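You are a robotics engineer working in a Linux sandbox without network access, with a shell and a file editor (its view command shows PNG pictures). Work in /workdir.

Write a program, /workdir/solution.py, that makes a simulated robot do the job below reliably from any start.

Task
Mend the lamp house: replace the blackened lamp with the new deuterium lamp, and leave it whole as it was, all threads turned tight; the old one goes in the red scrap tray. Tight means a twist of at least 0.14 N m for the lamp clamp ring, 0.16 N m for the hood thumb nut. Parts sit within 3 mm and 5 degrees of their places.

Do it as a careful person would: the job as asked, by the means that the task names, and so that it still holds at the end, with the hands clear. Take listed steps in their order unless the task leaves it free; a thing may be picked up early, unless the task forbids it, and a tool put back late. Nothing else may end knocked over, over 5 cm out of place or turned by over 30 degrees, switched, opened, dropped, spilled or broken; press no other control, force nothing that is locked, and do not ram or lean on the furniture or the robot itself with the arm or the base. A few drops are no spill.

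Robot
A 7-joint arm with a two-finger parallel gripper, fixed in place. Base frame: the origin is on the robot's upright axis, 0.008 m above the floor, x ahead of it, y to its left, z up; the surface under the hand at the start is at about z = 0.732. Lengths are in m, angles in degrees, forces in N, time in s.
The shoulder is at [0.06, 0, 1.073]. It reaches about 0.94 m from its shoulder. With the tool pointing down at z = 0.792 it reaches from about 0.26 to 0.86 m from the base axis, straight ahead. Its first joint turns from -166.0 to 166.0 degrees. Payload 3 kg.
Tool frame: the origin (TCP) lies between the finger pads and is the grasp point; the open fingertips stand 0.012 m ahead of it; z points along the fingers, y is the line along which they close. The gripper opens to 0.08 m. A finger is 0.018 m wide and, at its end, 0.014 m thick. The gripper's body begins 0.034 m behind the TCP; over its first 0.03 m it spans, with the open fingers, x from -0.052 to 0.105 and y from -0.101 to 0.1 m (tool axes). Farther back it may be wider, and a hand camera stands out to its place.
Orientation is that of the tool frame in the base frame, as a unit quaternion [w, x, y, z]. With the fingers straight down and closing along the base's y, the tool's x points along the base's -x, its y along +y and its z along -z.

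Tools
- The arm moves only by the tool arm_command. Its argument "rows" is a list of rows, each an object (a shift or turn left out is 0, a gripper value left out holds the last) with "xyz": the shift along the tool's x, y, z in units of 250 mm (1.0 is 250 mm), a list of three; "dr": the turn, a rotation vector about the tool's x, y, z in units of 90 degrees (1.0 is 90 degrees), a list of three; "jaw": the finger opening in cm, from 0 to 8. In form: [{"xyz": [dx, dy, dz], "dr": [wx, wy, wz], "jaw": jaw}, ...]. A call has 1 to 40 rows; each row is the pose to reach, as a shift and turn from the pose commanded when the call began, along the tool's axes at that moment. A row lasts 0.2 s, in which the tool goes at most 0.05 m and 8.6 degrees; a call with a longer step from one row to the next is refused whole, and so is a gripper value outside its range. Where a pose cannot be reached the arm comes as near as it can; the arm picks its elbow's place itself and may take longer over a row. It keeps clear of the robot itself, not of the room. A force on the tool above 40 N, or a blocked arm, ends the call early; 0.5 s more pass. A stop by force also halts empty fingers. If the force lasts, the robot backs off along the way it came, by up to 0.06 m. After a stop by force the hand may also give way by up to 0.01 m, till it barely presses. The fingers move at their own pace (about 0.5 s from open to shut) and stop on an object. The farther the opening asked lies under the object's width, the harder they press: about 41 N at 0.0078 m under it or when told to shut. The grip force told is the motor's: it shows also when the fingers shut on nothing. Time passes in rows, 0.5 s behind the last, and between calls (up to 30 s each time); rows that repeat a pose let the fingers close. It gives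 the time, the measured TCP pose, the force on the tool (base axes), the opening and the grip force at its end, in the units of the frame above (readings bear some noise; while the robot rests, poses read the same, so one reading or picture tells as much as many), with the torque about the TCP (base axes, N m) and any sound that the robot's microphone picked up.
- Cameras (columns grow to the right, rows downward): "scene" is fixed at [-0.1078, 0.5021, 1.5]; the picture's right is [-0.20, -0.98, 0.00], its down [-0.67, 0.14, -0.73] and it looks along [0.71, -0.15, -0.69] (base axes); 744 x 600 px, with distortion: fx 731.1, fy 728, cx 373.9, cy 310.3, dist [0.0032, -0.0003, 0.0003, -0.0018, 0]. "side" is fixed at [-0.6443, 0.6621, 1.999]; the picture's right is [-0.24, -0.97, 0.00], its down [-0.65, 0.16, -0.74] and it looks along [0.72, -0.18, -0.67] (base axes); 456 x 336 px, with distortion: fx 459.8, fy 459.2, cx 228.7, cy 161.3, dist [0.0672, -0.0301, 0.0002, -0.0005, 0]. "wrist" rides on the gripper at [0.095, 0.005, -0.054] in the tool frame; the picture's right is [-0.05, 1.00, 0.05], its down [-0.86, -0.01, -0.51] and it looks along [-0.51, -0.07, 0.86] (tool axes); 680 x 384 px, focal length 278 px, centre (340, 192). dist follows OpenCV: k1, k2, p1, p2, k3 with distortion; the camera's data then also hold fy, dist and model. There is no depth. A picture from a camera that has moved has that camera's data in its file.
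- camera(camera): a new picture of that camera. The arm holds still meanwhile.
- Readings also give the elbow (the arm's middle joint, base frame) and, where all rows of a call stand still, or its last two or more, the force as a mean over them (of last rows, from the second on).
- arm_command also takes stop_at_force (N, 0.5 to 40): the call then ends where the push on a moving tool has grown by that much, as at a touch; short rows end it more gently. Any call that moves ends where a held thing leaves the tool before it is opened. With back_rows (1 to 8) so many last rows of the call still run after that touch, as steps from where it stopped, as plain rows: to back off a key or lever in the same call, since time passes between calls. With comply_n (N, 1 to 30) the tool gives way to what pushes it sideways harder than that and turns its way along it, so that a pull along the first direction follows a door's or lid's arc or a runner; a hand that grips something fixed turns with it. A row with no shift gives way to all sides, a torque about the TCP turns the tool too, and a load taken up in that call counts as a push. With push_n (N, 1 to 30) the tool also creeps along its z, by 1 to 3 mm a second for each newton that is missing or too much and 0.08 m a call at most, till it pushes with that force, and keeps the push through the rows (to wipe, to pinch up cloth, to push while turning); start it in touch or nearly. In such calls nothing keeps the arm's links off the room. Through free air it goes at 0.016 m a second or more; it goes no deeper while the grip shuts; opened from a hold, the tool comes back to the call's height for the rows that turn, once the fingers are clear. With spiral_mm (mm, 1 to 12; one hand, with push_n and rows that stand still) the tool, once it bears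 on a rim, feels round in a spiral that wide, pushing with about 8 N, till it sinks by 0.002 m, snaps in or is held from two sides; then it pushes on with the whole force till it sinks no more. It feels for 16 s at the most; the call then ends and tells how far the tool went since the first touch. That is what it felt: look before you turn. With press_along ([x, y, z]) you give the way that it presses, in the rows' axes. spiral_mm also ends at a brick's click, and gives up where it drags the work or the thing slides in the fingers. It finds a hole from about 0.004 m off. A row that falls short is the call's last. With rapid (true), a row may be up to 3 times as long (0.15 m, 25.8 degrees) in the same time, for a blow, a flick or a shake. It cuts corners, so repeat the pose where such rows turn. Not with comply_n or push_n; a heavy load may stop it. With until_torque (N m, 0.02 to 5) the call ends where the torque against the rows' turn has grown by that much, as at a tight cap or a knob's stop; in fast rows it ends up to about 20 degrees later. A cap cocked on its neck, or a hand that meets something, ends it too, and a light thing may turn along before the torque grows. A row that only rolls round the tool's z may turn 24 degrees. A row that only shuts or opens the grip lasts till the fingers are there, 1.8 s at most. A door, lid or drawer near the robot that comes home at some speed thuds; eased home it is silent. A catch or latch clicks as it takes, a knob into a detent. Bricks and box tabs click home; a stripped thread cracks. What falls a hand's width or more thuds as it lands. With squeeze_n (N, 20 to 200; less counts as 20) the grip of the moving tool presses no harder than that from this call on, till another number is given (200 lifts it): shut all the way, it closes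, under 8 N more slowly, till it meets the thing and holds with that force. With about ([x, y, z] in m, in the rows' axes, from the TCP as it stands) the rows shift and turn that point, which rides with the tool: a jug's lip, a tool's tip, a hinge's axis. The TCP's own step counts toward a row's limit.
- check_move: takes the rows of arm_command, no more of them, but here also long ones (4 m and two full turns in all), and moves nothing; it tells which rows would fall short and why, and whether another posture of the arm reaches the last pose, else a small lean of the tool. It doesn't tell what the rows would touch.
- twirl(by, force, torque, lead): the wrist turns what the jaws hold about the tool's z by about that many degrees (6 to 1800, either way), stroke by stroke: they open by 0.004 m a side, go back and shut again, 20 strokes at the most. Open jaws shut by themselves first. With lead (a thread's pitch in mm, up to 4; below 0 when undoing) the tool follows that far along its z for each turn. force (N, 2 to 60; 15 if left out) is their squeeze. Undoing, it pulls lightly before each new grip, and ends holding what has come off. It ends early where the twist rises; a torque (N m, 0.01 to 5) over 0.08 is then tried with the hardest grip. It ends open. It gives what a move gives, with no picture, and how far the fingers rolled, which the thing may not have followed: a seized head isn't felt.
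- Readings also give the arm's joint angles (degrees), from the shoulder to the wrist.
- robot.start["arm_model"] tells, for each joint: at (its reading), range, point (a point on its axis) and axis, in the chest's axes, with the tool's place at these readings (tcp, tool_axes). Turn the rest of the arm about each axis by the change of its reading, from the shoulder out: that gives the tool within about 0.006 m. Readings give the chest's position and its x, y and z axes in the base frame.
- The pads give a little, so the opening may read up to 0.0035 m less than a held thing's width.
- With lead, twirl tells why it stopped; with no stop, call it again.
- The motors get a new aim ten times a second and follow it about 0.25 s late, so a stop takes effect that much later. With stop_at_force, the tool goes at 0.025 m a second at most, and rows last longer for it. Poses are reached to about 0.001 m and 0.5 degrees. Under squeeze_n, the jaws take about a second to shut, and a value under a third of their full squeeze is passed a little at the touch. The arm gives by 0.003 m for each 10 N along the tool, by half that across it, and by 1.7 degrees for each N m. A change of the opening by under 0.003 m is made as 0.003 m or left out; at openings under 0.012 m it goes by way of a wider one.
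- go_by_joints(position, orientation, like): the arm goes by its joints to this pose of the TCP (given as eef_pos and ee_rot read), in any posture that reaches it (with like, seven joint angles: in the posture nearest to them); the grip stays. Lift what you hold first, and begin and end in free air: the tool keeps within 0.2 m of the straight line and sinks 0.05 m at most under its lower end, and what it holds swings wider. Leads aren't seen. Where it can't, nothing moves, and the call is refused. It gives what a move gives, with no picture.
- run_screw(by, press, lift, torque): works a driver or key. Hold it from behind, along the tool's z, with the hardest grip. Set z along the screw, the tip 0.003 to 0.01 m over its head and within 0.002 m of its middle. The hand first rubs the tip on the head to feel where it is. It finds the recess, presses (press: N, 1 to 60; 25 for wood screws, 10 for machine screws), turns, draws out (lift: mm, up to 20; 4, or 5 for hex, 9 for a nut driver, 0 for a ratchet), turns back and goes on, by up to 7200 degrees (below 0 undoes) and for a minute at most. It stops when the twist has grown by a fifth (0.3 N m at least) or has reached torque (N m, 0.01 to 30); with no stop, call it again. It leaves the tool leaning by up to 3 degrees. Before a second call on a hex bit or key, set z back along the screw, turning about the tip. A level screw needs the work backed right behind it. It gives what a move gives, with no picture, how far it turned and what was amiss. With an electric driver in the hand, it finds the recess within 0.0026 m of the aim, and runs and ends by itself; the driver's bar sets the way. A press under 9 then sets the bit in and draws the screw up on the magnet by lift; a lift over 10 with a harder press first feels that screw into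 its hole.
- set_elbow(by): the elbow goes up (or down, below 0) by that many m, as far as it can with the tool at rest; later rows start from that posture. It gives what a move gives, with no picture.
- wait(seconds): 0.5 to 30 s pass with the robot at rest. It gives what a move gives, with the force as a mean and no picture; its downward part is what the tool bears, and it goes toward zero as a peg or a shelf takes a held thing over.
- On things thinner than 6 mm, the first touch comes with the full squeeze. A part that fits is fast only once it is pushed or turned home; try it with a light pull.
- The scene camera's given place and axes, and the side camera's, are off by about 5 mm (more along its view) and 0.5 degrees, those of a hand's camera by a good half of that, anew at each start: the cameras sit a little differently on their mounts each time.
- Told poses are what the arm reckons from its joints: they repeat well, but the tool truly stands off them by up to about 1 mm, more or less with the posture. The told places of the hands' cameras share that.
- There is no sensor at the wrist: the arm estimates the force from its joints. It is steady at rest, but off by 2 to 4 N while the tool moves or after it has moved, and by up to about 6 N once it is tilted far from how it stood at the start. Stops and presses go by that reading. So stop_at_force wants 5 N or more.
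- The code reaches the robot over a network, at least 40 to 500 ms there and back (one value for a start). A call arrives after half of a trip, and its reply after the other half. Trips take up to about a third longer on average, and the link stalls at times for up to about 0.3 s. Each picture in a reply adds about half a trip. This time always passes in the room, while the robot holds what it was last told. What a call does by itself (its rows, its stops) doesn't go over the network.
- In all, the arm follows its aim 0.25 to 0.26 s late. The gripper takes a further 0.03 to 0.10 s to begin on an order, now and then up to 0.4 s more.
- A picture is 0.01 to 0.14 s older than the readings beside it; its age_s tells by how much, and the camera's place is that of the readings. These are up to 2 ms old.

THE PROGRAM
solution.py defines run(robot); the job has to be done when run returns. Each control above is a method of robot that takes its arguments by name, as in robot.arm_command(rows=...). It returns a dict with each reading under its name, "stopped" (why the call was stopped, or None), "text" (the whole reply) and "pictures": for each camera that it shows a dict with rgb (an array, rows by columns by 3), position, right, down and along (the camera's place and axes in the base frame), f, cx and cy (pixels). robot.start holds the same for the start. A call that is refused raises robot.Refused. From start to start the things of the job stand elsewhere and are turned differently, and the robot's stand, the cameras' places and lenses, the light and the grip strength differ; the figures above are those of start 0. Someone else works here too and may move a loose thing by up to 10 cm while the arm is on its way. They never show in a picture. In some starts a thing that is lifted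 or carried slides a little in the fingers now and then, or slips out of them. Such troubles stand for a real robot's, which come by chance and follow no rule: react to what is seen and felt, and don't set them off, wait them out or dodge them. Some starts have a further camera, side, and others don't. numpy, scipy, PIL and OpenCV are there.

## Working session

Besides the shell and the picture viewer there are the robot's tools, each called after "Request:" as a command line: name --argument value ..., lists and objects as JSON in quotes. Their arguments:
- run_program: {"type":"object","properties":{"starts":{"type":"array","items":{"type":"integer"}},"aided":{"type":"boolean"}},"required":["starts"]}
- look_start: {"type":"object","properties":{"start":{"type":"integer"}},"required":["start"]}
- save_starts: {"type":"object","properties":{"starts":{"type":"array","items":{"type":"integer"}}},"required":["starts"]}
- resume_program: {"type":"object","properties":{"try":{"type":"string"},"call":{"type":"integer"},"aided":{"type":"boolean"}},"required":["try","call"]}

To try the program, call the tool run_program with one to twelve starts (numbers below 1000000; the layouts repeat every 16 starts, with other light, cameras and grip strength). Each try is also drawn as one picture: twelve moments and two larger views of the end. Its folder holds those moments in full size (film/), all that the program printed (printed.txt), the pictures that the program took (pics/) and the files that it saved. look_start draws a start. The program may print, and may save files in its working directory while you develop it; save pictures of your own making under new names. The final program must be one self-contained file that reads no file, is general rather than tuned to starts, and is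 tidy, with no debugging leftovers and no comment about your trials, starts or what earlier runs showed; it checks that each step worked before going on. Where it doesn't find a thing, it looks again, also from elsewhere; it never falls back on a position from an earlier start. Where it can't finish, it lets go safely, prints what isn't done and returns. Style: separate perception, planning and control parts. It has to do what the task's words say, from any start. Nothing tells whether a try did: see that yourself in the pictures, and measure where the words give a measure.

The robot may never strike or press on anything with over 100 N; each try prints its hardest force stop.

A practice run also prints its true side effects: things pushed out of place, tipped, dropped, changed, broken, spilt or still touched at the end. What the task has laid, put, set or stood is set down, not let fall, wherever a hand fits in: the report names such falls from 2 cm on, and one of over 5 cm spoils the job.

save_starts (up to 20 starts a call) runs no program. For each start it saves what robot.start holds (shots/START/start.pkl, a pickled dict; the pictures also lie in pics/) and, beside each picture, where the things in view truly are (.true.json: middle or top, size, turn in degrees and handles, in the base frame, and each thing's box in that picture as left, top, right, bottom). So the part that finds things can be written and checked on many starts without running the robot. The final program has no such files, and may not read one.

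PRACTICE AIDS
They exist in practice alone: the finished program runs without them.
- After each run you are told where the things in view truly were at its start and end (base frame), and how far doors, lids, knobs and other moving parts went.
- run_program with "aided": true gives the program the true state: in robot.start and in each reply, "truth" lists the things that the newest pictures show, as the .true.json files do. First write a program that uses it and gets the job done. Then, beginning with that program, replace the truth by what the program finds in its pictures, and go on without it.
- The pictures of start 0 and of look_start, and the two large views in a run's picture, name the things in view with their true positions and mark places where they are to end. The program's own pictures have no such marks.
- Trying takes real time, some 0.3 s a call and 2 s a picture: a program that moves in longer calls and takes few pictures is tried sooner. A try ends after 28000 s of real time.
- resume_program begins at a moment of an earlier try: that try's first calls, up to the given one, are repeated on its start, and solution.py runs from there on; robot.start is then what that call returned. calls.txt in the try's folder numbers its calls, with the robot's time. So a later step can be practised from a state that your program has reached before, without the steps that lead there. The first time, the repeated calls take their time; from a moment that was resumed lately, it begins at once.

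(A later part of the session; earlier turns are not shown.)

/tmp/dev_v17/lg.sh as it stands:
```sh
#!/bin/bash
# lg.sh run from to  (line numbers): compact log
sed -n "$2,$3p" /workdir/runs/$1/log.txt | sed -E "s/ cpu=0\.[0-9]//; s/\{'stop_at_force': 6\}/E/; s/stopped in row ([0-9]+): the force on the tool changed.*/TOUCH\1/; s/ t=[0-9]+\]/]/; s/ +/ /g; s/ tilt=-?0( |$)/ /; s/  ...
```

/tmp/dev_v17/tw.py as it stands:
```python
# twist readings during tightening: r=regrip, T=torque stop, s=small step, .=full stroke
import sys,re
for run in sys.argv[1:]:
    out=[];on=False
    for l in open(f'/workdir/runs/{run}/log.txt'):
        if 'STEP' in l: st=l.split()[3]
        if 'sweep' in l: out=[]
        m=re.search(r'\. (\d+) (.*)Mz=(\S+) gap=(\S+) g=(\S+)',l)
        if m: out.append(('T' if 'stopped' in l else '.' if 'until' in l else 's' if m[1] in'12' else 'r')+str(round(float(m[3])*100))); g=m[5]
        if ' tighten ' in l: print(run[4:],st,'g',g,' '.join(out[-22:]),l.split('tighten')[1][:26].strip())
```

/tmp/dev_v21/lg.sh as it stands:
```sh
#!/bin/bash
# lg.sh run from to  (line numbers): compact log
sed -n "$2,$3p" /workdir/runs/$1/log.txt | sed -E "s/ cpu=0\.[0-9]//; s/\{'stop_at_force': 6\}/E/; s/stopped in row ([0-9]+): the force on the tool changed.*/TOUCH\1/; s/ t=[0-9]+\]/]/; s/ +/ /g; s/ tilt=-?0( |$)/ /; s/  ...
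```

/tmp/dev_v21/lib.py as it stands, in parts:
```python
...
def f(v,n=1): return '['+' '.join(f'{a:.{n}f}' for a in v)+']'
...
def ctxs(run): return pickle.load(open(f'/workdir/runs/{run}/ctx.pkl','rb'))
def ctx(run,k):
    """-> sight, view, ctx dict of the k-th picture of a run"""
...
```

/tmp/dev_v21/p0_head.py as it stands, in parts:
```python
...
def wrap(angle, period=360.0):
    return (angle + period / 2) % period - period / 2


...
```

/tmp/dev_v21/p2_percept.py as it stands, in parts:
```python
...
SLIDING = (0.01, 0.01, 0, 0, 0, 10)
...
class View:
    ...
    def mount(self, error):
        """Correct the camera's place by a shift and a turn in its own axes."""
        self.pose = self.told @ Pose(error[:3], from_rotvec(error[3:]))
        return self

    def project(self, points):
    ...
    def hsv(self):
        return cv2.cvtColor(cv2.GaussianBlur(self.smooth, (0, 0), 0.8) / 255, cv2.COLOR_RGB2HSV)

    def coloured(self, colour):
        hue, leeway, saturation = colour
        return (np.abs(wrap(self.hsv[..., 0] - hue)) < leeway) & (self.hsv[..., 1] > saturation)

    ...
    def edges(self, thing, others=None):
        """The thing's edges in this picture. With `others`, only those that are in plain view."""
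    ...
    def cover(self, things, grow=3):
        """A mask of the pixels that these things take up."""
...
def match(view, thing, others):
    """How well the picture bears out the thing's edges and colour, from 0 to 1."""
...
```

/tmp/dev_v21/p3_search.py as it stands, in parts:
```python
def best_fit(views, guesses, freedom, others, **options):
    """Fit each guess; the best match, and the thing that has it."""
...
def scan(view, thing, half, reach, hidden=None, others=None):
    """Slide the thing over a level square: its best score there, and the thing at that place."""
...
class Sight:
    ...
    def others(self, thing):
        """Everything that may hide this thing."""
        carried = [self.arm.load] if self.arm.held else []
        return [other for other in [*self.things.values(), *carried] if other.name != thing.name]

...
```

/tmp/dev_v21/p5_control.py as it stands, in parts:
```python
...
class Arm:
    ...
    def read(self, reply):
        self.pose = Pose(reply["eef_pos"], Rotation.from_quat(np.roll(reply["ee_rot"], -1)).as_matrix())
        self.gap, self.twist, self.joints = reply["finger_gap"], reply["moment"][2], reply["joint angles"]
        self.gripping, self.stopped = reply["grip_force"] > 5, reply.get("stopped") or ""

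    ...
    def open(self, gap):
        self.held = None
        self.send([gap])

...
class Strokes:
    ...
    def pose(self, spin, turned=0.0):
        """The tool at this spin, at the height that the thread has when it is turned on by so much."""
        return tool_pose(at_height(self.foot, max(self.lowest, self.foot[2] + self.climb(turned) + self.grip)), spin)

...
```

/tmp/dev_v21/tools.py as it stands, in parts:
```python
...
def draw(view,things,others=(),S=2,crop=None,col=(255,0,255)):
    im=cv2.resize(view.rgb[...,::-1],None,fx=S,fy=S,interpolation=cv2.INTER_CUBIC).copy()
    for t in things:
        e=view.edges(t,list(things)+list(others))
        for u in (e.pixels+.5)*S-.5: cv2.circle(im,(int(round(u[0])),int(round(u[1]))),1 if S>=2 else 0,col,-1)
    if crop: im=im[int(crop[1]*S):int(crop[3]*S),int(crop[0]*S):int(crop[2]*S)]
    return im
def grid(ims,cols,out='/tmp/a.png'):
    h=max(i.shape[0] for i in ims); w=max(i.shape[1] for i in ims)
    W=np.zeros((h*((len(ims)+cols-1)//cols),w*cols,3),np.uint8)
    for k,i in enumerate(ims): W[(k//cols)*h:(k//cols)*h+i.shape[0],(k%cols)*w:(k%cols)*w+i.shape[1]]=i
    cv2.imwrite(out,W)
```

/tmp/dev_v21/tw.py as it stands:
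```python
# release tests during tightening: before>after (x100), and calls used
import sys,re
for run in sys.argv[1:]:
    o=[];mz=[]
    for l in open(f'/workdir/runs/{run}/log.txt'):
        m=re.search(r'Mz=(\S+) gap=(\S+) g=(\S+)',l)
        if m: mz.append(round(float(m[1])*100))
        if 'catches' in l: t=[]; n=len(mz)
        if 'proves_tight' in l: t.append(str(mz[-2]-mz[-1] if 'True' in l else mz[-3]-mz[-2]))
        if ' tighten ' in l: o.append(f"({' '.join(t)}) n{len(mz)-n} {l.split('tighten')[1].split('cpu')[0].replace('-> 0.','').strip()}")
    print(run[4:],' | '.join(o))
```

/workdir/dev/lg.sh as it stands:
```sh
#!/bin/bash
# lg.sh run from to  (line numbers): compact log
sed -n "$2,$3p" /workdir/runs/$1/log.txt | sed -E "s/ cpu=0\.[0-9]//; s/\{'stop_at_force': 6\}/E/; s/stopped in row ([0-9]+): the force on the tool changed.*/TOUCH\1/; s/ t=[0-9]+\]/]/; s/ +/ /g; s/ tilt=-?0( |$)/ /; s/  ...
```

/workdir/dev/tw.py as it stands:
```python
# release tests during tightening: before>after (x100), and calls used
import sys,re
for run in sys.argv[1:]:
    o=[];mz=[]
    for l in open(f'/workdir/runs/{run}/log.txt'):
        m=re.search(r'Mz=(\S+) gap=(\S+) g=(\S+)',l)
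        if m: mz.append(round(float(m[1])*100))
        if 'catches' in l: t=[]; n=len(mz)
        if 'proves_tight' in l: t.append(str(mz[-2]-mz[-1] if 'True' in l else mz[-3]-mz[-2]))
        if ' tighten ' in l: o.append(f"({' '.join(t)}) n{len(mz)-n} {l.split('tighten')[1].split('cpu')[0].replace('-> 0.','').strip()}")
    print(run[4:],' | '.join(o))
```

View /workdir/runs/022_start121/film.png

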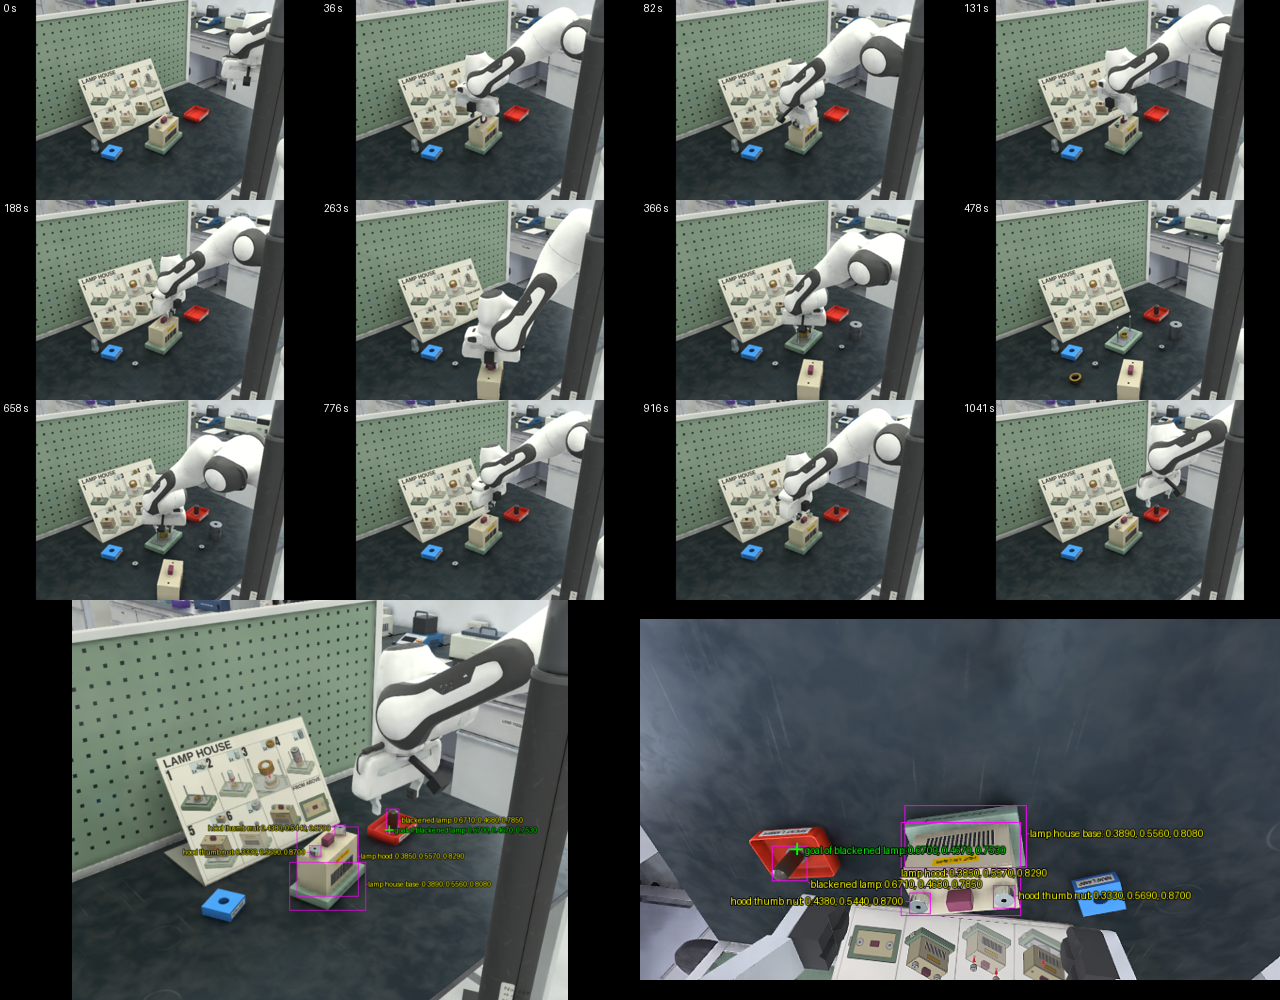

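```bash
cd /workdir && python3 dev/tw.py $(cd runs; ls -d 022_*) 2>&1 | tail -14; cat dev/lib.py; grep -n "^\[37[5-9] " runs/022_start96/log.txt | cut -c1-200; grep -n "^\[2[89][0-9] " runs/022_start114/log.txt | cut -c1-220
```

```text
start101 (16 65) n59 7876 | (25) n14 8553 | (25) n21 8548
start105 (18 24) n53 7929 | (38) n26 8609 | (51) n26 8609
start106 (57) n64 7759 | (41) n16 8422 | (32) n18 8422
start111 (20) n77 7786 | (56) n40 8433 | (30) n24 8439
start112 (79) n74 7728 | (28) n25 8395 | (25) n28 8394
start114 (53) n72 7751 | (44) n34 8432 | (44) n18 8431
start117 (3 44) n81 7880 | (36) n23 8560 | (29) n24 8562
start121 (63) n50 7926 | (34) n18 8607 | (50) n18 8607
start127 (57) n82 7786 | (28) n16 8440 | (30) n16 8440
start96 (24) n68 7718 | (49) n20 8384 | (35) n20 8385
start97 (68) n91 7802 | (29) n14 8497 | (37) n22 8495
start98 (25) n56 7752 | (46) n18 8433 | (40) n18 8434
import sys,time; sys.path.insert(0,'/workdir/dev')
from tools import *; from summ import truth
for _f in sorted(glob.glob('/workdir/dev/p[0-9]_*.py')): exec(compile(open(_f).read(),_f,'exec'))
SHOTS=sorted(map(int,os.listdir('/workdir/shots')))
def start(s): return pickle.load(open(f'/workdir/shots/{s}/start.pkl','rb'))
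def f(v,n=1): return '['+' '.join(f'{a:.{n}f}' for a in v)+']'
def cam_in_tool(s):
    d=start(s); tool=Pose(d['eef_pos'],Rotation.from_quat(np.roll(d['ee_rot'],-1)).as_matrix())
    return tool.inverse()@View(d['pictures']['wrist']).told
def wview(fn,s,gap,mount):
    v=View(loadpic(fn)); tool=v.told@cam_in_tool(s).inverse(); v.hand=fingers_at(tool,gap); m=np.array(mount,float); m[:3]/=1e3
    return v.mount(m),tool
SHAPES = {k: v for k, v in list(globals().items()) if isinstance(v, Shape)}
def unpack(t): return Thing(t[0], SHAPES[t[1]], Pose(t[2], t[3]), t[4])
def ctxs(run): return pickle.load(open(f'/workdir/runs/{run}/ctx.pkl','rb'))
def ctx(run,k):
    """-> sight, view, ctx dict of the k-th picture of a run"""
    C=ctxs(run); c=C[k]; fs=sorted((x for x in glob.glob(f'/workdir/runs/{run}/pics/*.png') if '/000_' not in x),key=lambda x:int(x.split('/')[-1].split('_')[0]))
    arm=Arm.__new__(Arm); arm.pose=arm.aim=Pose(*c['pose']); arm.gap=c['gap']; arm.held=c['held'] and unpack(c['held'])
    S=Sight.__new__(Sight); S.arm=arm; S.mounts=c['mounts']; S.level=c['level']; S.things={t[0]:unpack(t) for t in c['things']}; S.lost={t[0]:unpack(t) for t in c['lost']}
    S.table=next((x['table'] for x in C[::-1] if x['table'] is not None),np.zeros((0,3)))
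    c['file']=fs[len(fs)-len(C)+k]; v=View(loadpic(c['file'])).mount(S.mounts[c['camera']]); v.hand=(fingers_at if c['camera']=='wrist' else hand_at)(Pose(*c['hand']),c['gap'])
    return S,v,c
516:[375 t=730]     . 1  [559.4 400.4 797.0] spin=-48 tilt=0 e=[0.1 0.0 -0.2] F=[0.8 0.6 0.0] Mz=0.01 gap=53.6 g=0.1  
517:[375 t=730]   proves_tight -> True cpu=0.0
518:[375 t=730]   tighten -> 0.7718 cpu=0.2
519:[376 t=734]     . 14 {'stop_at_force': 14} [559.5 400.6 852.7] spin=-48 tilt=0 e=[0.2 0.2 0.5] F=[-1.2 -0.4 -2.1] Mz=-0.03 gap=53.6 g=0.1  
520:[377 t=735]     . 1  [559.6 400.6 852.7] spin=-48 tilt=0 e=[0.3 0.2 0.5] F=[-1.0 -0.2 -2.4] Mz=-0.03 gap=79.6 g=0.0  
521:[378 t=736]     . 2  [559.4 400.4 862.2] spin=-48 tilt=0 e=[0.1 0.0 -0.0] F=[-0.8 1.1 -1.4] Mz=-0.17 gap=79.6 g=0.1  
522:[379 t=736]     PIC 40 wrist new lamp:true-est=[0 3 0] tilt 0/0 clamp ring:true-est=[0 4 0] tilt 0/0
523:[379 t=736]      fit follow_house 0.51 base d=[0.6 0.7 0.0] [0.0 0.0 -0.6]
524:[379 t=736]      fit follow_house 0.89 base d=[0.1 0.5 0.0] [0.0 0.0 -0.0]
525:[379 t=736]      fit on_seat 0.89 clamp ring d=[0.2 0.1 -0.1] [0.0 0.0 0.0]
526:[379 t=736] STEP 9 fit the heat shield
527:[379 t=736]   grasp heat shield@[221.2 397.9 731.2] yaw=-7.2 tilt=0.0 [558.3 400.6 761.9] spin=-82 tilt=180 -> [221.2 397.9 790.8] spin=-51 tilt=0 cpu=0.1
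395:[280 t=561]     . 9 {'stop_at_force': 6} [381.2 450.8 748.4] spin=-0 tilt=-10 e=[-0.5 0.2 -0.1] F=[-1.2 -0.2 0.2] Mz=0.07 gap=41.9 g=0.1  [46 35 6 129 -22 6 17]
396:[281 t=563]     . 2 {'squeeze_n': 20} [381.1 450.8 748.6] spin=-0 tilt=-10 e=[-0.6 0.2 0.1] F=[-1.2 -0.3 0.2] Mz=0.08 gap=26.5 g=18.4  [46 35 6 129 -22 6 17]
397:[281 t=563]   take_hold new lamp [606.6 439.3 768.9] spin=-78 tilt=180 -> new lamp@[409.1 488.8 751.4] yaw=54.4 tilt=95.0 cpu=0.2
398:[282 t=563]     PIC 32 wrist new lamp:true-est=[0 0 -1] tilt 95/95 left nut:true-est=[7 -0 -0] tilt 0/0
399:[282 t=563]      fit learn_grip 0.74 new lamp d=[0.5 -0.0 -1.5] [-0.0 -0.0 0.0]
400:[283 t=565]     . 6 {'stop_at_force': 14} [381.9 450.6 768.7] spin=-0 tilt=-10 e=[0.2 0.0 0.2] F=[-0.7 -1.4 -2.0] Mz=0.05 gap=26.5 g=17.8  [44 32 7 130 -21 8 16]
401:[284 t=565]     PIC 33 wrist new lamp:true-est=[0 0 -1] tilt 95/95 left nut:true-est=[7 -0 -0] tilt 0/0
402:[284 t=565]   pick new lamp [606.6 439.3 768.9] spin=-78 tilt=180 -> None cpu=0.3
403:[284 t=565]   parking new lamp@[-47.0 0.0 5.7] yaw=-0.9 tilt=95.4 -> [241.2 576.2 751.4] spin=91 tilt=-5 cpu=0.0
404:[285 t=570]     . 16  [240.7 576.0 771.4] spin=91 tilt=-5 e=[-0.5 -0.2 -0.0] F=[-0.5 -1.0 -1.5] Mz=0.12 gap=26.5 g=17.3  [32 48 39 111 -41 36 -68]
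405:[286 t=572]     ELBOW [32 48 39 111 -41 36 -68] -> [63 38 9 114 -0 29 -94] e=[-0.8 -0.3 -0.2]
406:[287 t=572]     PIC 34 wrist new lamp:true-est=[-0 0 -1] tilt 90/90 left nut:true-est=[7 -0 -0] tilt 0/0
407:[288 t=574]     . 5 {'stop_at_force': 6} [240.5 576.0 757.7] spin=91 tilt=-5 e=[-0.7 -0.2 0.3] F=[-0.1 -1.8 1.2] Mz=0.21 gap=26.5 g=17.3  [63 40 9 113 -1 28 -94]
408:[289 t=577]     . 12 {'stop_at_force': 6} [241.4 576.8 749.1] spin=91 tilt=-5 e=[0.2 0.6 -0.0] F=[-1.0 -1.5 0.5] Mz=0.12 gap=26.5 g=17.6 stopped in row 9: the force on the tool changed by as much as was aske [63 41 9
409:[290 t=578]     . 7 {'stop_at_force': 6} [241.5 576.3 749.1] spin=91 tilt=-5 e=[0.3 0.1 0.0] F=[-1.3 -1.3 0.6] Mz=0.02 gap=26.5 g=17.1 stopped in row 3: the force on the tool changed by as much as was aske [62 41 9 1
410:[290 t=578]   land [241.2 576.2 751.4] spin=91 tilt=-5 -> -0.0023 cpu=0.0
411:[291 t=579]     . 1  [241.5 576.3 749.1] spin=91 tilt=-5 e=[0.3 0.1 0.0] F=[-1.2 -1.1 0.3] Mz=0.02 gap=39.5 g=0.1  [62 41 9 112 -1 27 -94]
412:[292 t=582]     . 9 {'stop_at_force': 14} [242.6 575.9 783.8] spin=92 tilt=-5 e=[-0.2 0.2 -0.3] F=[-1.3 -0.9 -1.9] Mz=0.17 gap=39.5 g=0.1  [62 36 10 114 -1 30 -94]
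413:[293 t=583]     . 1  [242.7 576.0 783.9] spin=92 tilt=-5 e=[-0.1 0.3 -0.2] F=[-1.2 -1.0 -2.2] Mz=0.17 gap=79.3 g=0.1  [62 36 10 114 -1 30 -94]
414:[293 t=583]   park -> None cpu=0.2
415:[293 t=583]   grasp new lamp@[196.2 589.3 751.5] yaw=161.2 tilt=95.0 [606.6 439.3 768.9] spin=-78 tilt=180 -> [241.4 576.3 752.8] spin=-89 tilt=55 cpu=0.3
416:[294 t=587]     . 14  [256.8 571.4 784.1] spin=-87 tilt=55 e=[-0.1 -0.5 0.3] F=[-2.4 1.4 -1.4] Mz=0.36 gap=79.3 g=0.0  [66 47 -9 98 62 74 34]
417:[295 t=587]     PIC 35 wrist left nut:true-est=[7 -0 -0] tilt 0/0
418:[295 t=587]      fit track 0.75 new lamp d=[-0.2 0.0 0.0] [-0.0 -0.0 0.7]
419:[295 t=587]   grasp new lamp@[196.0 589.3 751.5] yaw=161.9 tilt=95.0 [606.6 439.3 768.9] spin=-78 tilt=180 -> [241.3 576.9 752.8] spin=-88 tilt=55 cpu=0.3
420:[295 t=587]   approach new lamp  -> [241.3 576.9 752.8] spin=-88 tilt=55 cpu=0.8
421:[296 t=589]     . 2  [257.3 572.6 783.5] spin=-86 tilt=55 e=[0.3 -0.0 -0.4] F=[-0.3 -0.5 -1.6] Mz=0.27 gap=79.3 g=0.0  [66 48 -9 97 62 75 34]
422:[297 t=591]     . 1  [257.3 572.7 783.7] spin=-87 tilt=55 e=[0.3 0.1 -0.2] F=[-0.2 -0.5 -1.6] Mz=0.28 gap=41.3 g=0.0  [66 48 -9 97 62 75 34]
423:[298 t=594]     . 9 {'stop_at_force': 6} [241.2 577.2 752.8] spin=-88 tilt=55 e=[-0.2 0.3 -0.0] F=[-2.3 0.8 -0.9] Mz=0.27 gap=41.3 g=0.0  [66 51 -8 96 63 72 32]
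424:[299 t=596]     . 2 {'squeeze_n': 20} [241.6 577.0 752.8] spin=-88 tilt=55 e=[0.2 0.1 -0.0] F=[-1.8 0.4 -1.0] Mz=0.23 gap=26.8 g=17.6  [66 51 -8 96 63 72 32]
425:[299 t=596]   take_hold new lamp [606.6 439.3 768.9] spin=-78 tilt=180 -> new lamp@[196.0 589.3 751.5] yaw=161.9 tilt=95.0 cpu=0.8
```

```bash
cd /workdir && grep -n "STEP 8" runs/022_start96/log.txt; dev/lg.sh 022_start96 408 520 130
```

```text
414:[291 t=547] STEP 8 fit the clamp ring
[289] set_in new lamp -> None
[290] . 2 [560.3 397.3 861.9] spin=-46 e=[0.0 0.1 -0.6] F=[0.5 1.6 -0.2] Mz=-0.03 gap=79.8 
[291] PIC 35 wrist
[291] fit follow_house 0.89 base d=[-0.4 -0.1 0.0] [0.0 0.0 0.2]
[291] fit follow_house 0.89 base d=[-0.4 -0.1 0.0] [0.0 0.0 0.2]
[291] fit on_seat 0.68 new lamp d=[0.3 0.6 -0.5] [0.0 0.0 -0.0]
[291] STEP 8 fit the clamp ring
[291] leeway clamp ring@[-0.0 0.0 21.4] yaw=-145.9 tilt=180.0 -> (0.7972, (-54, -20))
[291] grasp clamp ring@[221.2 577.6 731.2] yaw=-2.5 tilt=0.0 [559.7 397.1 776.6] spin=-82 tilt=180 -> [221.2 577.6 752.6] spin=-43
[292] . 13 [221.6 578.0 787.6] spin=-43 e=[0.4 0.4 -0.0] F=[-0.9 0.3 1.7] Mz=-0.03 gap=79.8 
[293] PIC 36 wrist
[293] fit track 0.96 clamp ring d=[-0.9 -1.0 0.0] [0.0 0.0 0.0]
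[293] leeway clamp ring@[-0.0 0.0 21.4] yaw=-145.9 tilt=180.0 -> (0.7972, (-54, -20))
[293] grasp clamp ring@[220.4 576.7 731.2] yaw=-2.5 tilt=0.0 [559.7 397.1 776.6] spin=-82 tilt=180 -> [220.4 576.7 752.6] spin=-43
[293] approach clamp ring -> [220.4 576.7 752.6] spin=-43 cpu=1.4
[294] . 2 [220.4 577.2 788.1] spin=-43 e=[0.1 0.5 0.5] F=[-0.5 0.3 1.2] Mz=-0.06 gap=79.8 
[295] . 1 [220.4 577.1 788.0] spin=-43 e=[0.1 0.4 0.4] F=[-0.1 0.3 1.3] Mz=-0.06 gap=58.7 
[296] . 9 E [221.0 577.5 753.1] spin=-43 e=[0.7 0.8 0.5] F=[-0.3 2.4 2.0] Mz=0.03 gap=58.7 
[297] . 2 {'squeeze_n': 32} [220.9 577.5 753.1] spin=-43 e=[0.6 0.8 0.5] F=[-0.4 2.5 2.1] Mz=0.03 gap=44.8 g=33.0 
[297] take_hold clamp ring [559.7 397.1 776.6] spin=-82 tilt=180 -> clamp ring@[220.4 576.7 731.2] yaw=-2.5 tilt=0.0 cpu=1.4
[298] PIC 37 wrist clamp ring:true-est=[1 1 1] tilt 0/0
[298] fit learn_grip 0.92 clamp ring d=[0.1 -0.2 -0.3] [0.0 0.0 -0.0]
[299] . 6 {'stop_at_force': 14} [221.0 576.8 772.6] spin=-43 e=[0.7 0.1 -0.0] F=[-0.1 1.1 -1.1] Mz=-0.15 gap=44.8 g=32.9 
[300] PIC 38 wrist clamp ring:true-est=[1 1 1] tilt 0/0
[300] pick clamp ring [559.7 397.1 776.6] spin=-82 tilt=180 -> None cpu=1.5
[300] leeway clamp ring@[1.0 0.0 21.9] yaw=-146.1 tilt=179.9 -> (0.7972, (-54, -20))
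[300] leeway clamp ring@[1.0 0.0 21.9] yaw=-146.1 tilt=179.9 -> (0.7972, (-54, -20))
[301] . 18 [561.0 397.7 868.1] spin=-22 e=[0.5 0.3 -0.4] F=[-0.9 -0.4 -0.6] Mz=0.0 gap=44.8 g=33.1 
[302] PIC 39 wrist clamp ring:true-est=[1 1 1] tilt 0/0
[302] fit follow_house 0.89 base d=[0.0 -0.1 0.0] [0.0 0.0 -0.2]
[302] fit follow_house 0.89 base d=[0.0 -0.1 0.0] [0.0 0.0 -0.2]
[302] leeway clamp ring@[1.0 0.0 21.9] yaw=-146.1 tilt=179.9 -> (0.7972, (-54, -20))
[302] approach base -> [560.6 397.3 798.5] spin=-22 cpu=1.3
[303] . 2 [560.9 398.0 868.4] spin=-22 e=[0.3 0.7 -0.0] F=[-0.8 -0.1 -0.1] Mz=0.0 gap=44.8 g=33.1 
[304] . 22 E [561.1 398.1 804.2] spin=-22 e=[0.5 0.8 -0.3] F=[-0.2 1.5 0.9] Mz=0.08 gap=44.8 g=33.0 
[305] . 13 E [561.2 397.7 799.0] spin=-22 e=[0.6 0.4 -0.0] F=[-0.6 0.1 2.5] Mz=0.07 gap=44.8 g=32.8 TOUCH6
[305] land [560.6 397.3 798.5] spin=-22 -> 0.0005
[305] leeway clamp ring@[1.0 0.0 21.9] yaw=-146.1 tilt=179.9 -> (0.7972, (-54, -20))
[306] . 3 [561.2 397.2 798.7] spin=-54 e=[0.6 -0.1 0.5] F=[-2.7 -3.5 1.6] Mz=-0.07 gap=44.8 g=32.8 
[307] . 2 [561.2 397.2 798.8] spin=-54 e=[0.6 -0.1 -3.9] F=[-0.9 -3.1 -8.4] Mz=-0.1 gap=44.8 g=32.6 
[307] catches -> True
[308] . 6 [560.7 397.8 798.3] spin=-20 e=[0.1 0.5 0.1] F=[-0.3 1.0 1.7] Mz=-0.04 gap=44.3 g=33.3 
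[309] . 5 {'until_torque': 0.3} [560.6 397.6 798.1] spin=-54 e=[0.1 0.1 0.1] F=[-0.5 -2.4 -0.4] Mz=-0.02 gap=44.3 g=33.8 
[310] . 6 [561.3 398.0 798.3] spin=-20 e=[0.7 0.4 0.3] F=[-1.7 0.8 -0.4] Mz=-0.03 gap=43.9 g=32.8 
[311] . 5 {'until_torque': 0.3} [561.3 397.4 797.9] spin=-54 e=[0.8 -0.3 -0.0] F=[-2.6 -2.3 0.1] Mz=0.02 gap=43.9 g=32.8 
[312] . 6 [561.5 398.0 797.8] spin=-20 e=[1.0 0.4 -0.1] F=[1.0 -0.5 0.3] Mz=0.0 gap=44.5 g=33.1 
[313] . 5 {'until_torque': 0.3} [561.3 397.5 797.9] spin=-54 e=[0.8 -0.2 0.2] F=[-0.3 -1.6 1.3] Mz=-0.11 gap=44.5 g=33.0 
[314] . 6 [560.8 397.9 798.0] spin=-20 e=[0.3 0.2 0.3] F=[-0.8 0.9 -0.4] Mz=0.03 gap=45.0 g=32.6 
[315] . 5 {'until_torque': 0.3} [560.8 397.6 797.8] spin=-54 e=[0.3 -0.1 0.2] F=[-1.4 -2.1 -0.3] Mz=-0.02 gap=45.0 g=33.3 
[316] . 6 [560.5 397.9 797.7] spin=-20 e=[-0.0 0.2 0.1] F=[-0.5 2.1 -0.3] Mz=0.01 gap=45.2 g=32.9 
[317] . 5 {'until_torque': 0.3} [560.4 397.5 797.5] spin=-54 e=[-0.1 -0.3 -0.0] F=[-2.3 -3.2 1.7] Mz=0.0 gap=45.2 g=33.0 
[318] . 6 [560.4 397.9 798.0] spin=-20 e=[-0.0 0.3 0.5] F=[-0.4 0.7 0.2] Mz=-0.01 gap=45.0 g=32.9 
[319] . 5 {'until_torque': 0.3} [560.3 397.6 797.8] spin=-54 e=[-0.1 -0.2 0.5] F=[-1.9 -1.9 0.6] Mz=-0.08 gap=45.0 g=32.8 
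[320] . 6 [560.0 397.9 797.6] spin=-20 e=[-0.3 0.2 0.3] F=[-1.7 -0.2 0.5] Mz=0.04 gap=44.6 g=32.9 
[321] . 5 {'until_torque': 0.3} [560.1 398.0 797.4] spin=-54 e=[-0.2 0.2 0.2] F=[-0.5 0.1 0.0] Mz=0.0 gap=44.5 g=33.1 
[322] . 6 [560.2 398.1 797.3] spin=-20 e=[-0.1 0.2 0.1] F=[0.0 0.8 0.0] Mz=-0.04 gap=43.9 g=32.9 
[323] . 5 {'until_torque': 0.3} [560.2 398.0 797.1] spin=-54 e=[-0.1 -0.0 -0.1] F=[-1.1 -0.9 -0.4] Mz=-0.05 gap=43.9 g=32.7 
[324] . 6 [560.2 398.3 797.4] spin=-20 e=[-0.1 0.4 0.2] F=[0.1 0.2 0.4] Mz=-0.06 gap=44.3 g=33.0 
[325] . 5 {'until_torque': 0.3} [560.2 398.1 797.1] spin=-54 e=[-0.0 -0.0 -0.1] F=[-1.6 -0.9 1.4] Mz=-0.01 gap=44.1 g=32.3 
[326] . 6 [560.1 398.8 797.6] spin=-20 e=[-0.1 0.7 0.4] F=[-0.2 2.0 -0.2] Mz=-0.08 gap=44.6 g=33.5 
[327] . 5 {'until_torque': 0.3} [560.1 398.5 797.3] spin=-54 e=[-0.0 -0.0 0.1] F=[-1.7 -1.4 0.4] Mz=-0.07 gap=44.6 g=33.3 
[328] . 6 [560.2 398.8 797.6] spin=-20 e=[0.1 0.3 0.4] F=[-1.8 0.2 -1.2] Mz=-0.09 gap=45.0 g=32.9 
[329] . 5 {'until_torque': 0.3} [560.2 398.4 797.4] spin=-54 e=[0.1 -0.2 0.2] F=[-1.1 -2.0 -0.1] Mz=-0.01 gap=45.0 g=33.0 
[330] . 6 [559.8 398.8 797.3] spin=-20 e=[-0.2 0.3 0.1] F=[-2.3 0.7 -0.1] Mz=-0.16 gap=45.0 g=33.1 
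[331] . 5 {'until_torque': 0.3} [559.8 398.7 797.1] spin=-54 e=[-0.2 -0.0 -0.1] F=[-0.8 -2.3 0.1] Mz=0.0 gap=45.0 g=32.9 
[332] . 6 [560.0 398.9 797.3] spin=-20 e=[-0.0 0.3 0.1] F=[-0.2 2.4 0.2] Mz=-0.08 gap=44.8 g=33.3 
[333] . 5 {'until_torque': 0.3} [559.9 398.7 797.1] spin=-54 e=[-0.0 -0.1 -0.1] F=[-1.9 -2.1 1.3] Mz=-0.1 gap=44.8 g=32.9 
[334] . 6 [560.0 399.1 797.4] spin=-20 e=[0.1 0.4 0.2] F=[0.5 0.1 -0.2] Mz=-0.02 gap=44.3 g=32.5 
[335] . 5 {'until_torque': 0.3} [559.9 398.9 797.2] spin=-54 e=[-0.0 -0.0 -0.0] F=[-2.3 -1.7 0.0] Mz=-0.04 gap=44.3 g=33.1 
[336] . 6 [560.0 399.3 797.5] spin=-20 e=[0.1 0.4 0.3] F=[-0.8 0.6 -0.4] Mz=-0.14 gap=43.9 g=33.1 
[337] . 5 {'until_torque': 0.3} [560.0 399.0 797.2] spin=-54 e=[0.2 -0.0 -0.0] F=[-1.7 -1.8 0.3] Mz=-0.12 gap=43.9 g=33.0 
[338] . 6 [559.7 399.3 797.6] spin=-20 e=[-0.1 0.2 0.4] F=[-1.8 1.9 0.0] Mz=-0.15 gap=44.5 g=32.9 
[339] . 5 {'until_torque': 0.3} [559.7 399.2 797.4] spin=-54 e=[-0.1 -0.0 0.2] F=[-0.7 -0.2 -0.7] Mz=-0.03 gap=44.5 g=33.1 
[340] . 6 [559.8 399.3 797.3] spin=-20 e=[-0.0 0.1 0.1] F=[0.8 1.5 -1.5] Mz=-0.03 gap=44.8 g=32.7 
[341] . 5 {'until_torque': 0.3} [559.7 399.2 797.0] spin=-54 e=[-0.1 -0.0 -0.2] F=[-1.5 -1.8 1.5] Mz=-0.04 gap=44.8 g=33.1 
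[342] . 6 [560.4 399.4 797.5] spin=-20 e=[0.7 0.2 0.3] F=[-0.5 0.8 -1.5] Mz=0.02 gap=45.0 g=33.6 
[343] . 5 {'until_torque': 0.3} [560.3 399.0 797.3] spin=-54 e=[0.5 -0.2 0.1] F=[-0.9 -0.6 1.0] Mz=-0.04 gap=45.0 g=33.4 
[344] . 6 [560.0 399.5 797.6] spin=-20 e=[0.3 0.4 0.4] F=[-1.1 3.1 -1.3] Mz=0.03 gap=45.0 g=32.8 
[345] . 5 {'until_torque': 0.3} [560.0 399.2 797.3] spin=-54 e=[0.3 -0.1 0.1] F=[-1.7 -1.9 2.3] Mz=-0.13 gap=45.0 g=33.1 
[346] . 6 [560.2 399.5 797.7] spin=-20 e=[0.5 0.2 0.5] F=[-0.5 -0.5 -0.4] Mz=-0.08 gap=44.6 g=32.7 
[347] . 5 {'until_torque': 0.3} [560.1 399.2 797.5] spin=-54 e=[0.4 -0.1 0.3] F=[-2.0 -1.8 0.7] Mz=0.01 gap=44.6 g=32.6 
[348] . 6 [560.1 399.5 797.1] spin=-20 e=[0.4 0.2 -0.1] F=[0.4 1.5 -1.3] Mz=-0.02 gap=44.1 g=33.4 
[349] . 5 {'until_torque': 0.3} [559.9 399.2 796.6] spin=-54 e=[0.2 -0.1 -0.6] F=[-2.8 -2.0 1.0] Mz=-0.15 gap=44.1 g=32.8 
[350] . 6 [559.8 399.6 796.9] spin=-20 e=[0.1 0.3 -0.3] F=[-0.7 2.0 -0.7] Mz=-0.01 gap=44.1 g=33.6 
[351] . 5 {'until_torque': 0.3} [559.9 399.4 796.7] spin=-54 e=[0.3 -0.0 -0.5] F=[-1.1 -1.3 1.6] Mz=-0.11 gap=44.1 g=33.2 
[352] . 6 [560.1 399.9 797.1] spin=-20 e=[0.5 0.5 -0.1] F=[0.7 0.9 -0.2] Mz=-0.05 gap=44.6 g=33.3 
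[353] . 5 {'until_torque': 0.3} [560.1 399.4 796.9] spin=-54 e=[0.5 -0.2 -0.3] F=[0.9 -2.3 -0.1] Mz=0.07 gap=44.6 g=32.9 
[354] . 6 [559.4 399.8 797.2] spin=-20 e=[-0.2 0.2 -0.0] F=[-0.6 1.3 -0.4] Mz=-0.07 gap=45.0 g=33.4 
[355] . 5 {'until_torque': 0.3} [559.3 399.7 797.0] spin=-54 e=[-0.2 -0.0 -0.2] F=[-2.8 -1.7 0.6] Mz=0.05 gap=45.0 g=33.2 
[356] . 6 [559.5 400.0 797.8] spin=-20 e=[-0.0 0.4 0.6] F=[-0.1 -0.2 0.8] Mz=-0.09 gap=44.8 g=33.0 
[357] . 5 {'until_torque': 0.3} [559.4 399.9 797.6] spin=-54 e=[-0.1 0.1 0.4] F=[-0.9 -1.6 -0.8] Mz=-0.02 gap=44.8 g=32.6 
[358] . 6 [559.8 400.2 797.0] spin=-20 e=[0.3 0.3 -0.2] F=[-0.1 0.7 -1.3] Mz=0.06 gap=45.0 g=32.9 
[359] . 5 {'until_torque': 0.3} [559.8 399.8 796.8] spin=-54 e=[0.3 -0.1 -0.4] F=[-2.4 -1.9 1.5] Mz=0.01 gap=45.0 g=33.1 
[360] . 6 [559.3 400.2 797.4] spin=-20 e=[-0.2 0.3 0.2] F=[0.5 0.9 0.1] Mz=-0.08 gap=44.1 g=33.1 
[361] . 5 {'until_torque': 0.3} [559.2 400.2 797.2] spin=-54 e=[-0.2 0.1 -0.0] F=[-3.3 -2.8 -0.1] Mz=-0.01 gap=44.1 g=32.2 
[362] . 6 [560.0 400.3 797.5] spin=-20 e=[0.6 0.2 0.3] F=[-1.3 2.6 -0.4] Mz=0.05 gap=43.5 g=33.1 
[363] . 5 {'until_torque': 0.3} [560.0 399.9 797.3] spin=-54 e=[0.6 -0.2 0.1] F=[-2.9 0.3 1.1] Mz=-0.09 gap=43.7 g=32.8 
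[364] . 6 [559.8 400.4 797.5] spin=-20 e=[0.4 0.3 0.3] F=[-0.5 2.6 -1.2] Mz=-0.07 gap=44.1 g=33.3 
[365] . 5 {'until_torque': 0.3} [559.7 400.1 797.3] spin=-54 e=[0.3 -0.1 0.1] F=[-2.6 -0.9 1.4] Mz=0.02 gap=44.1 g=32.7 
[366] . 6 [560.0 400.7 797.6] spin=-20 e=[0.6 0.5 0.4] F=[-0.6 0.4 0.3] Mz=-0.03 gap=44.6 g=33.0 
[367] . 5 {'until_torque': 0.3} [560.0 400.3 797.4] spin=-54 e=[0.7 -0.0 0.2] F=[0.6 1.5 0.2] Mz=-0.07 gap=44.6 g=33.0 
[368] . 6 [559.3 400.4 797.4] spin=-20 e=[-0.0 -0.0 0.2] F=[-0.4 1.8 0.6] Mz=-0.04 gap=44.8 g=33.0 
[369] . 5 {'until_torque': 0.3} [559.2 400.3 797.2] spin=-54 e=[-0.1 -0.1 -0.0] F=[-0.1 3.3 -1.1] Mz=-0.11 gap=44.8 g=32.4 
[370] . 6 [559.7 400.5 797.6] spin=-20 e=[0.4 0.2 0.4] F=[-0.2 1.7 3.6] Mz=0.08 gap=44.8 g=33.0 
[371] . 5 {'until_torque': 0.3} [559.6 400.2 797.4] spin=-54 e=[0.3 -0.1 0.2] F=[-0.2 -0.3 0.6] Mz=-0.14 gap=44.8 g=33.5 
[372] . 6 [559.4 400.5 797.1] spin=-20 e=[0.1 0.2 -0.1] F=[0.1 -0.4 1.2] Mz=-0.08 gap=44.6 g=33.1 
[373] . 5 {'until_torque': 0.3} [559.4 400.4 797.0] spin=-45 e=[0.0 0.0 0.0] F=[-0.1 0.8 0.1] Mz=-0.17 gap=44.6 g=32.8 stopped in 
[374] . 1 [559.4 400.4 797.0] spin=-47 e=[0.1 0.0 -0.2] F=[0.9 0.2 -0.2] Mz=0.25 gap=44.6 g=33.0 
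[375] . 1 [559.4 400.4 797.0] spin=-48 e=[0.1 0.0 -0.2] F=[0.8 0.6 0.0] Mz=0.01 gap=53.6 
[375] proves_tight -> True
[375] tighten -> 0.7718
[376] . 14 {'stop_at_force': 14} [559.5 400.6 852.7] spin=-48 e=[0.2 0.2 0.5] F=[-1.2 -0.4 -2.1] Mz=-0.03 gap=53.6 
[377] . 1 [559.6 400.6 852.7] spin=-48 e=[0.3 0.2 0.5] F=[-1.0 -0.2 -2.4] Mz=-0.03 gap=79.6 
```

```bash
cd /workdir && cat dev/tools.py | head -60; grep -h -B3 "fit track .* tray" runs/02[12]_*/log.txt | grep -c PIC; for r in runs/02[12]_*; do echo -n "$r: "; grep -E "PIC|fit track .* tray" $r/log.txt | grep -B1 "tray d" | grep -v "^--" | sed -E 's/.*PIC ([0-9]+).*/P\1/; s/.*fit track ([0-9.]+).*/\1/' | tr '\n' ' '; echo; done
```

```text
import json,glob,numpy as np,cv2,os,pickle
from PIL import Image
def loadpic(f):
    d=json.load(open(f[:-4]+'.json')); d['rgb']=np.array(Image.open(f).convert('RGB')); return d
def draw(view,things,others=(),S=2,crop=None,col=(255,0,255)):
    im=cv2.resize(view.rgb[...,::-1],None,fx=S,fy=S,interpolation=cv2.INTER_CUBIC).copy()
    for t in things:
        e=view.edges(t,list(things)+list(others))
        for u in (e.pixels+.5)*S-.5: cv2.circle(im,(int(round(u[0])),int(round(u[1]))),1 if S>=2 else 0,col,-1)
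    if crop: im=im[int(crop[1]*S):int(crop[3]*S),int(crop[0]*S):int(crop[2]*S)]
    return im
def grid(ims,cols,out='/tmp/a.png'):
    h=max(i.shape[0] for i in ims); w=max(i.shape[1] for i in ims)
    W=np.zeros((h*((len(ims)+cols-1)//cols),w*cols,3),np.uint8)
    for k,i in enumerate(ims): W[(k//cols)*h:(k//cols)*h+i.shape[0],(k%cols)*w:(k%cols)*w+i.shape[1]]=i
    cv2.imwrite(out,W)
31
runs/021_start17: P29 0.77 
runs/021_start19: P29 0.81 P30 0.80 
runs/021_start20: P29 0.61 
runs/021_start22: P29 0.76 
runs/021_start23: P34 0.65 P52 0.81 
runs/021_start24: P29 0.62 P30 0.59 
runs/021_start27: P29 0.67 
runs/021_start28: P29 0.81 P30 0.84 
runs/021_start29: P29 0.84 P30 0.83 
runs/021_start30: P29 0.78 
runs/021_start34: P29 0.58 P30 0.57 
runs/021_start7: P31 0.62 P32 0.68 
runs/022_start101: P29 0.86 
runs/022_start105: P29 0.72 
runs/022_start106: P32 0.83 
runs/022_start111: P29 0.60 
runs/022_start112: P29 0.83 
runs/022_start114: P29 0.71 
runs/022_start117: P34 0.85 
runs/022_start121: P35 0.86 
runs/022_start127: P29 0.59 
runs/022_start96: P29 0.71 
runs/022_start97: P29 0.86 
runs/022_start98: P29 0.75 
```

```bash
cd /workdir && cat > /tmp/t1.py <<'E'
exec(open('/workdir/dev/lib.py').read())
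ims=[]
for run,k in (('021_start34',30),('021_start24',30),('022_start127',29),('021_start20',29),('021_start7',31),('022_start101',29)):
    S,v,c=ctx(run,k); t=S.things['tray']; o=S.others(t)
    sc,fo=best_fit([v],[t,scan(v,t,.02,2,others=o)[1]],SLIDING,o)
    sc2,f2=best_fit([v],[fo],SLIDING,o,scale=.03,reaches=(7,6,5,4,3,2,2))
    print(run,round(sc,2),round(t.scale,3),'->',round(sc2,2),round(f2.scale,3),f((f2.pose.p-fo.pose.p)*1e3),'house',round(S.things['base'].scale,3),[ (x.get('size')) for x in c['truth'] if 'tray' in x.get('name','')])
    u=v.project(fo.middle); x0=int(np.clip(u[0]-120,0,440)); y0=int(np.clip(u[1]-90,0,204))
    ims.append(draw(v,[fo],o,2,(x0,y0,x0+240,y0+180),(0,255,0)))
grid(ims,3)
E
python3 /tmp/t1.py
```

```text
021_start34 0.57 1.034 -> 0.74 1.011 [-1.5 0.7 0.0] house 1.017 [[0.116, 0.084], [0.126, 0.094, 0.028]]
021_start24 0.59 1.044 -> 0.82 1.007 [-0.2 -0.1 0.0] house 1.016 [[0.117, 0.085], [0.127, 0.095, 0.029]]
022_start127 0.59 1.034 -> 0.67 1.018 [-1.6 0.1 0.0] house 0.959 [[0.115, 0.088], [0.125, 0.098, 0.029]]
021_start20 0.61 1.039 -> 0.81 1.016 [-0.3 -0.1 0.0] house 0.982 [[0.119, 0.085], [0.129, 0.095, 0.029]]
021_start7 0.62 1.021 -> 0.81 0.976 [-2.3 1.1 0.0] house 0.965 [[0.118, 0.085], [0.128, 0.094, 0.028]]
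022_start101 0.86 0.99 -> 0.86 0.987 [-0.1 0.2 0.0] house 0.994 [[0.115, 0.086], [0.124, 0.095, 0.028]]
```

View /tmp/a.png

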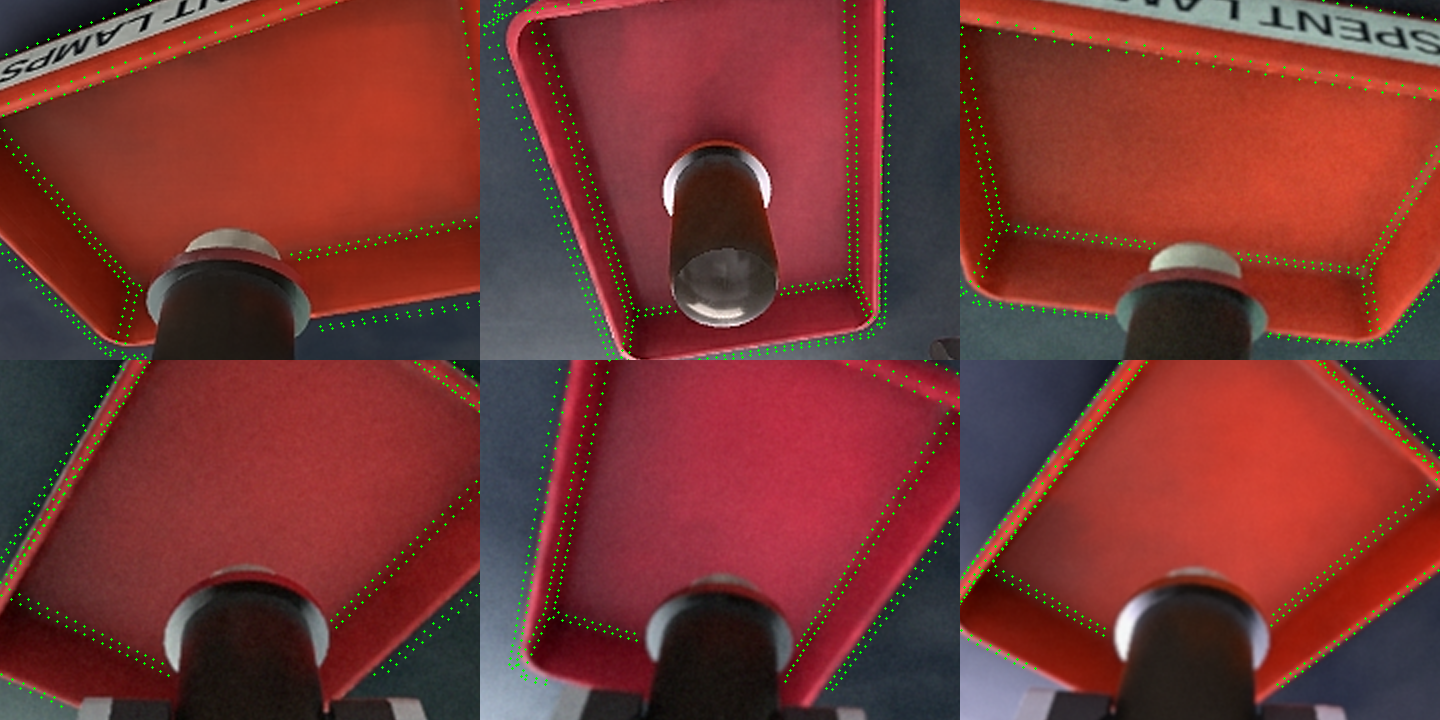

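```bash
cd /workdir && cat > /tmp/t2.py <<'E'
exec(open('/workdir/dev/lib.py').read())
import collections
for name in ('tray','clamp ring','holder'):
  for cam in ('scene','wrist'):
    out=[]
    for d in sorted(glob.glob('/workdir/runs/0[12][129]_*')):
        run=d.split('/')[-1]
        if not os.path.exists(d+'/ctx.pkl'): continue
        C=ctxs(run); hs=[]
        if cam=='scene':
            if name=='clamp ring': continue
            S,_,_=ctx(run,8); _,v,_=ctx(run,0); v.mount(S.mounts['scene']); L=[(S,v)]
        else: L=[ctx(run,k)[:2] for k in ((29,30,31) if name=='tray' else (35,36,37,38,39) if name=='clamp ring' else (6,7,31,32))]
        for S,v in L:
            t=S.things.get(name)
            if not t or v.edges(t,S.others(t)).share<.5 or match(v,t,S.others(t))<.2 : continue
            m=v.cover([t],0)&~v.cover([v.hand]+([S.arm.load] if S.arm.held else []))
            h=wrap(v.hsv[...,0][m]-t.shape.colour[0]); s=v.hsv[...,1][m]
            hs.append((np.median(h),np.median(s),v.coloured(t.shape.colour)[m].mean()))
        if hs: out.append((*np.median(hs,0),))
    o=np.array(out)
    if len(o): print(name,cam,len(o),'hue',f(np.percentile(o[:,0],[0,10,50,90,100])),'sat',f(np.percentile(o[:,1],[0,10,50,90,100]),2),'share',f(np.percentile(o[:,2],[0,10,50]),2))
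E
python3 /tmp/t2.py
```

```text
tray scene 35 hue [-10.9 -6.6 -1.1 4.9 9.6] sat [0.57 0.62 0.71 0.74 0.79] share [0.75 0.84 0.88]
tray wrist 34 hue [-9.1 -7.6 -0.5 7.3 9.2] sat [0.59 0.62 0.68 0.74 0.76] share [0.70 0.78 0.87]Traceback (most recent call last):
  File "/tmp/t2.py", line 13, in <module>
    else: L=[ctx(run,k)[:2] for k in ((29,30,31) if name=='tray' else (35,36,37,38,39) if name=='clamp ring' else (6,7,31,32))]
             ~~~^^^^^^^
  File "<string>", line 18, in ctx
IndexError: list index out of range
```

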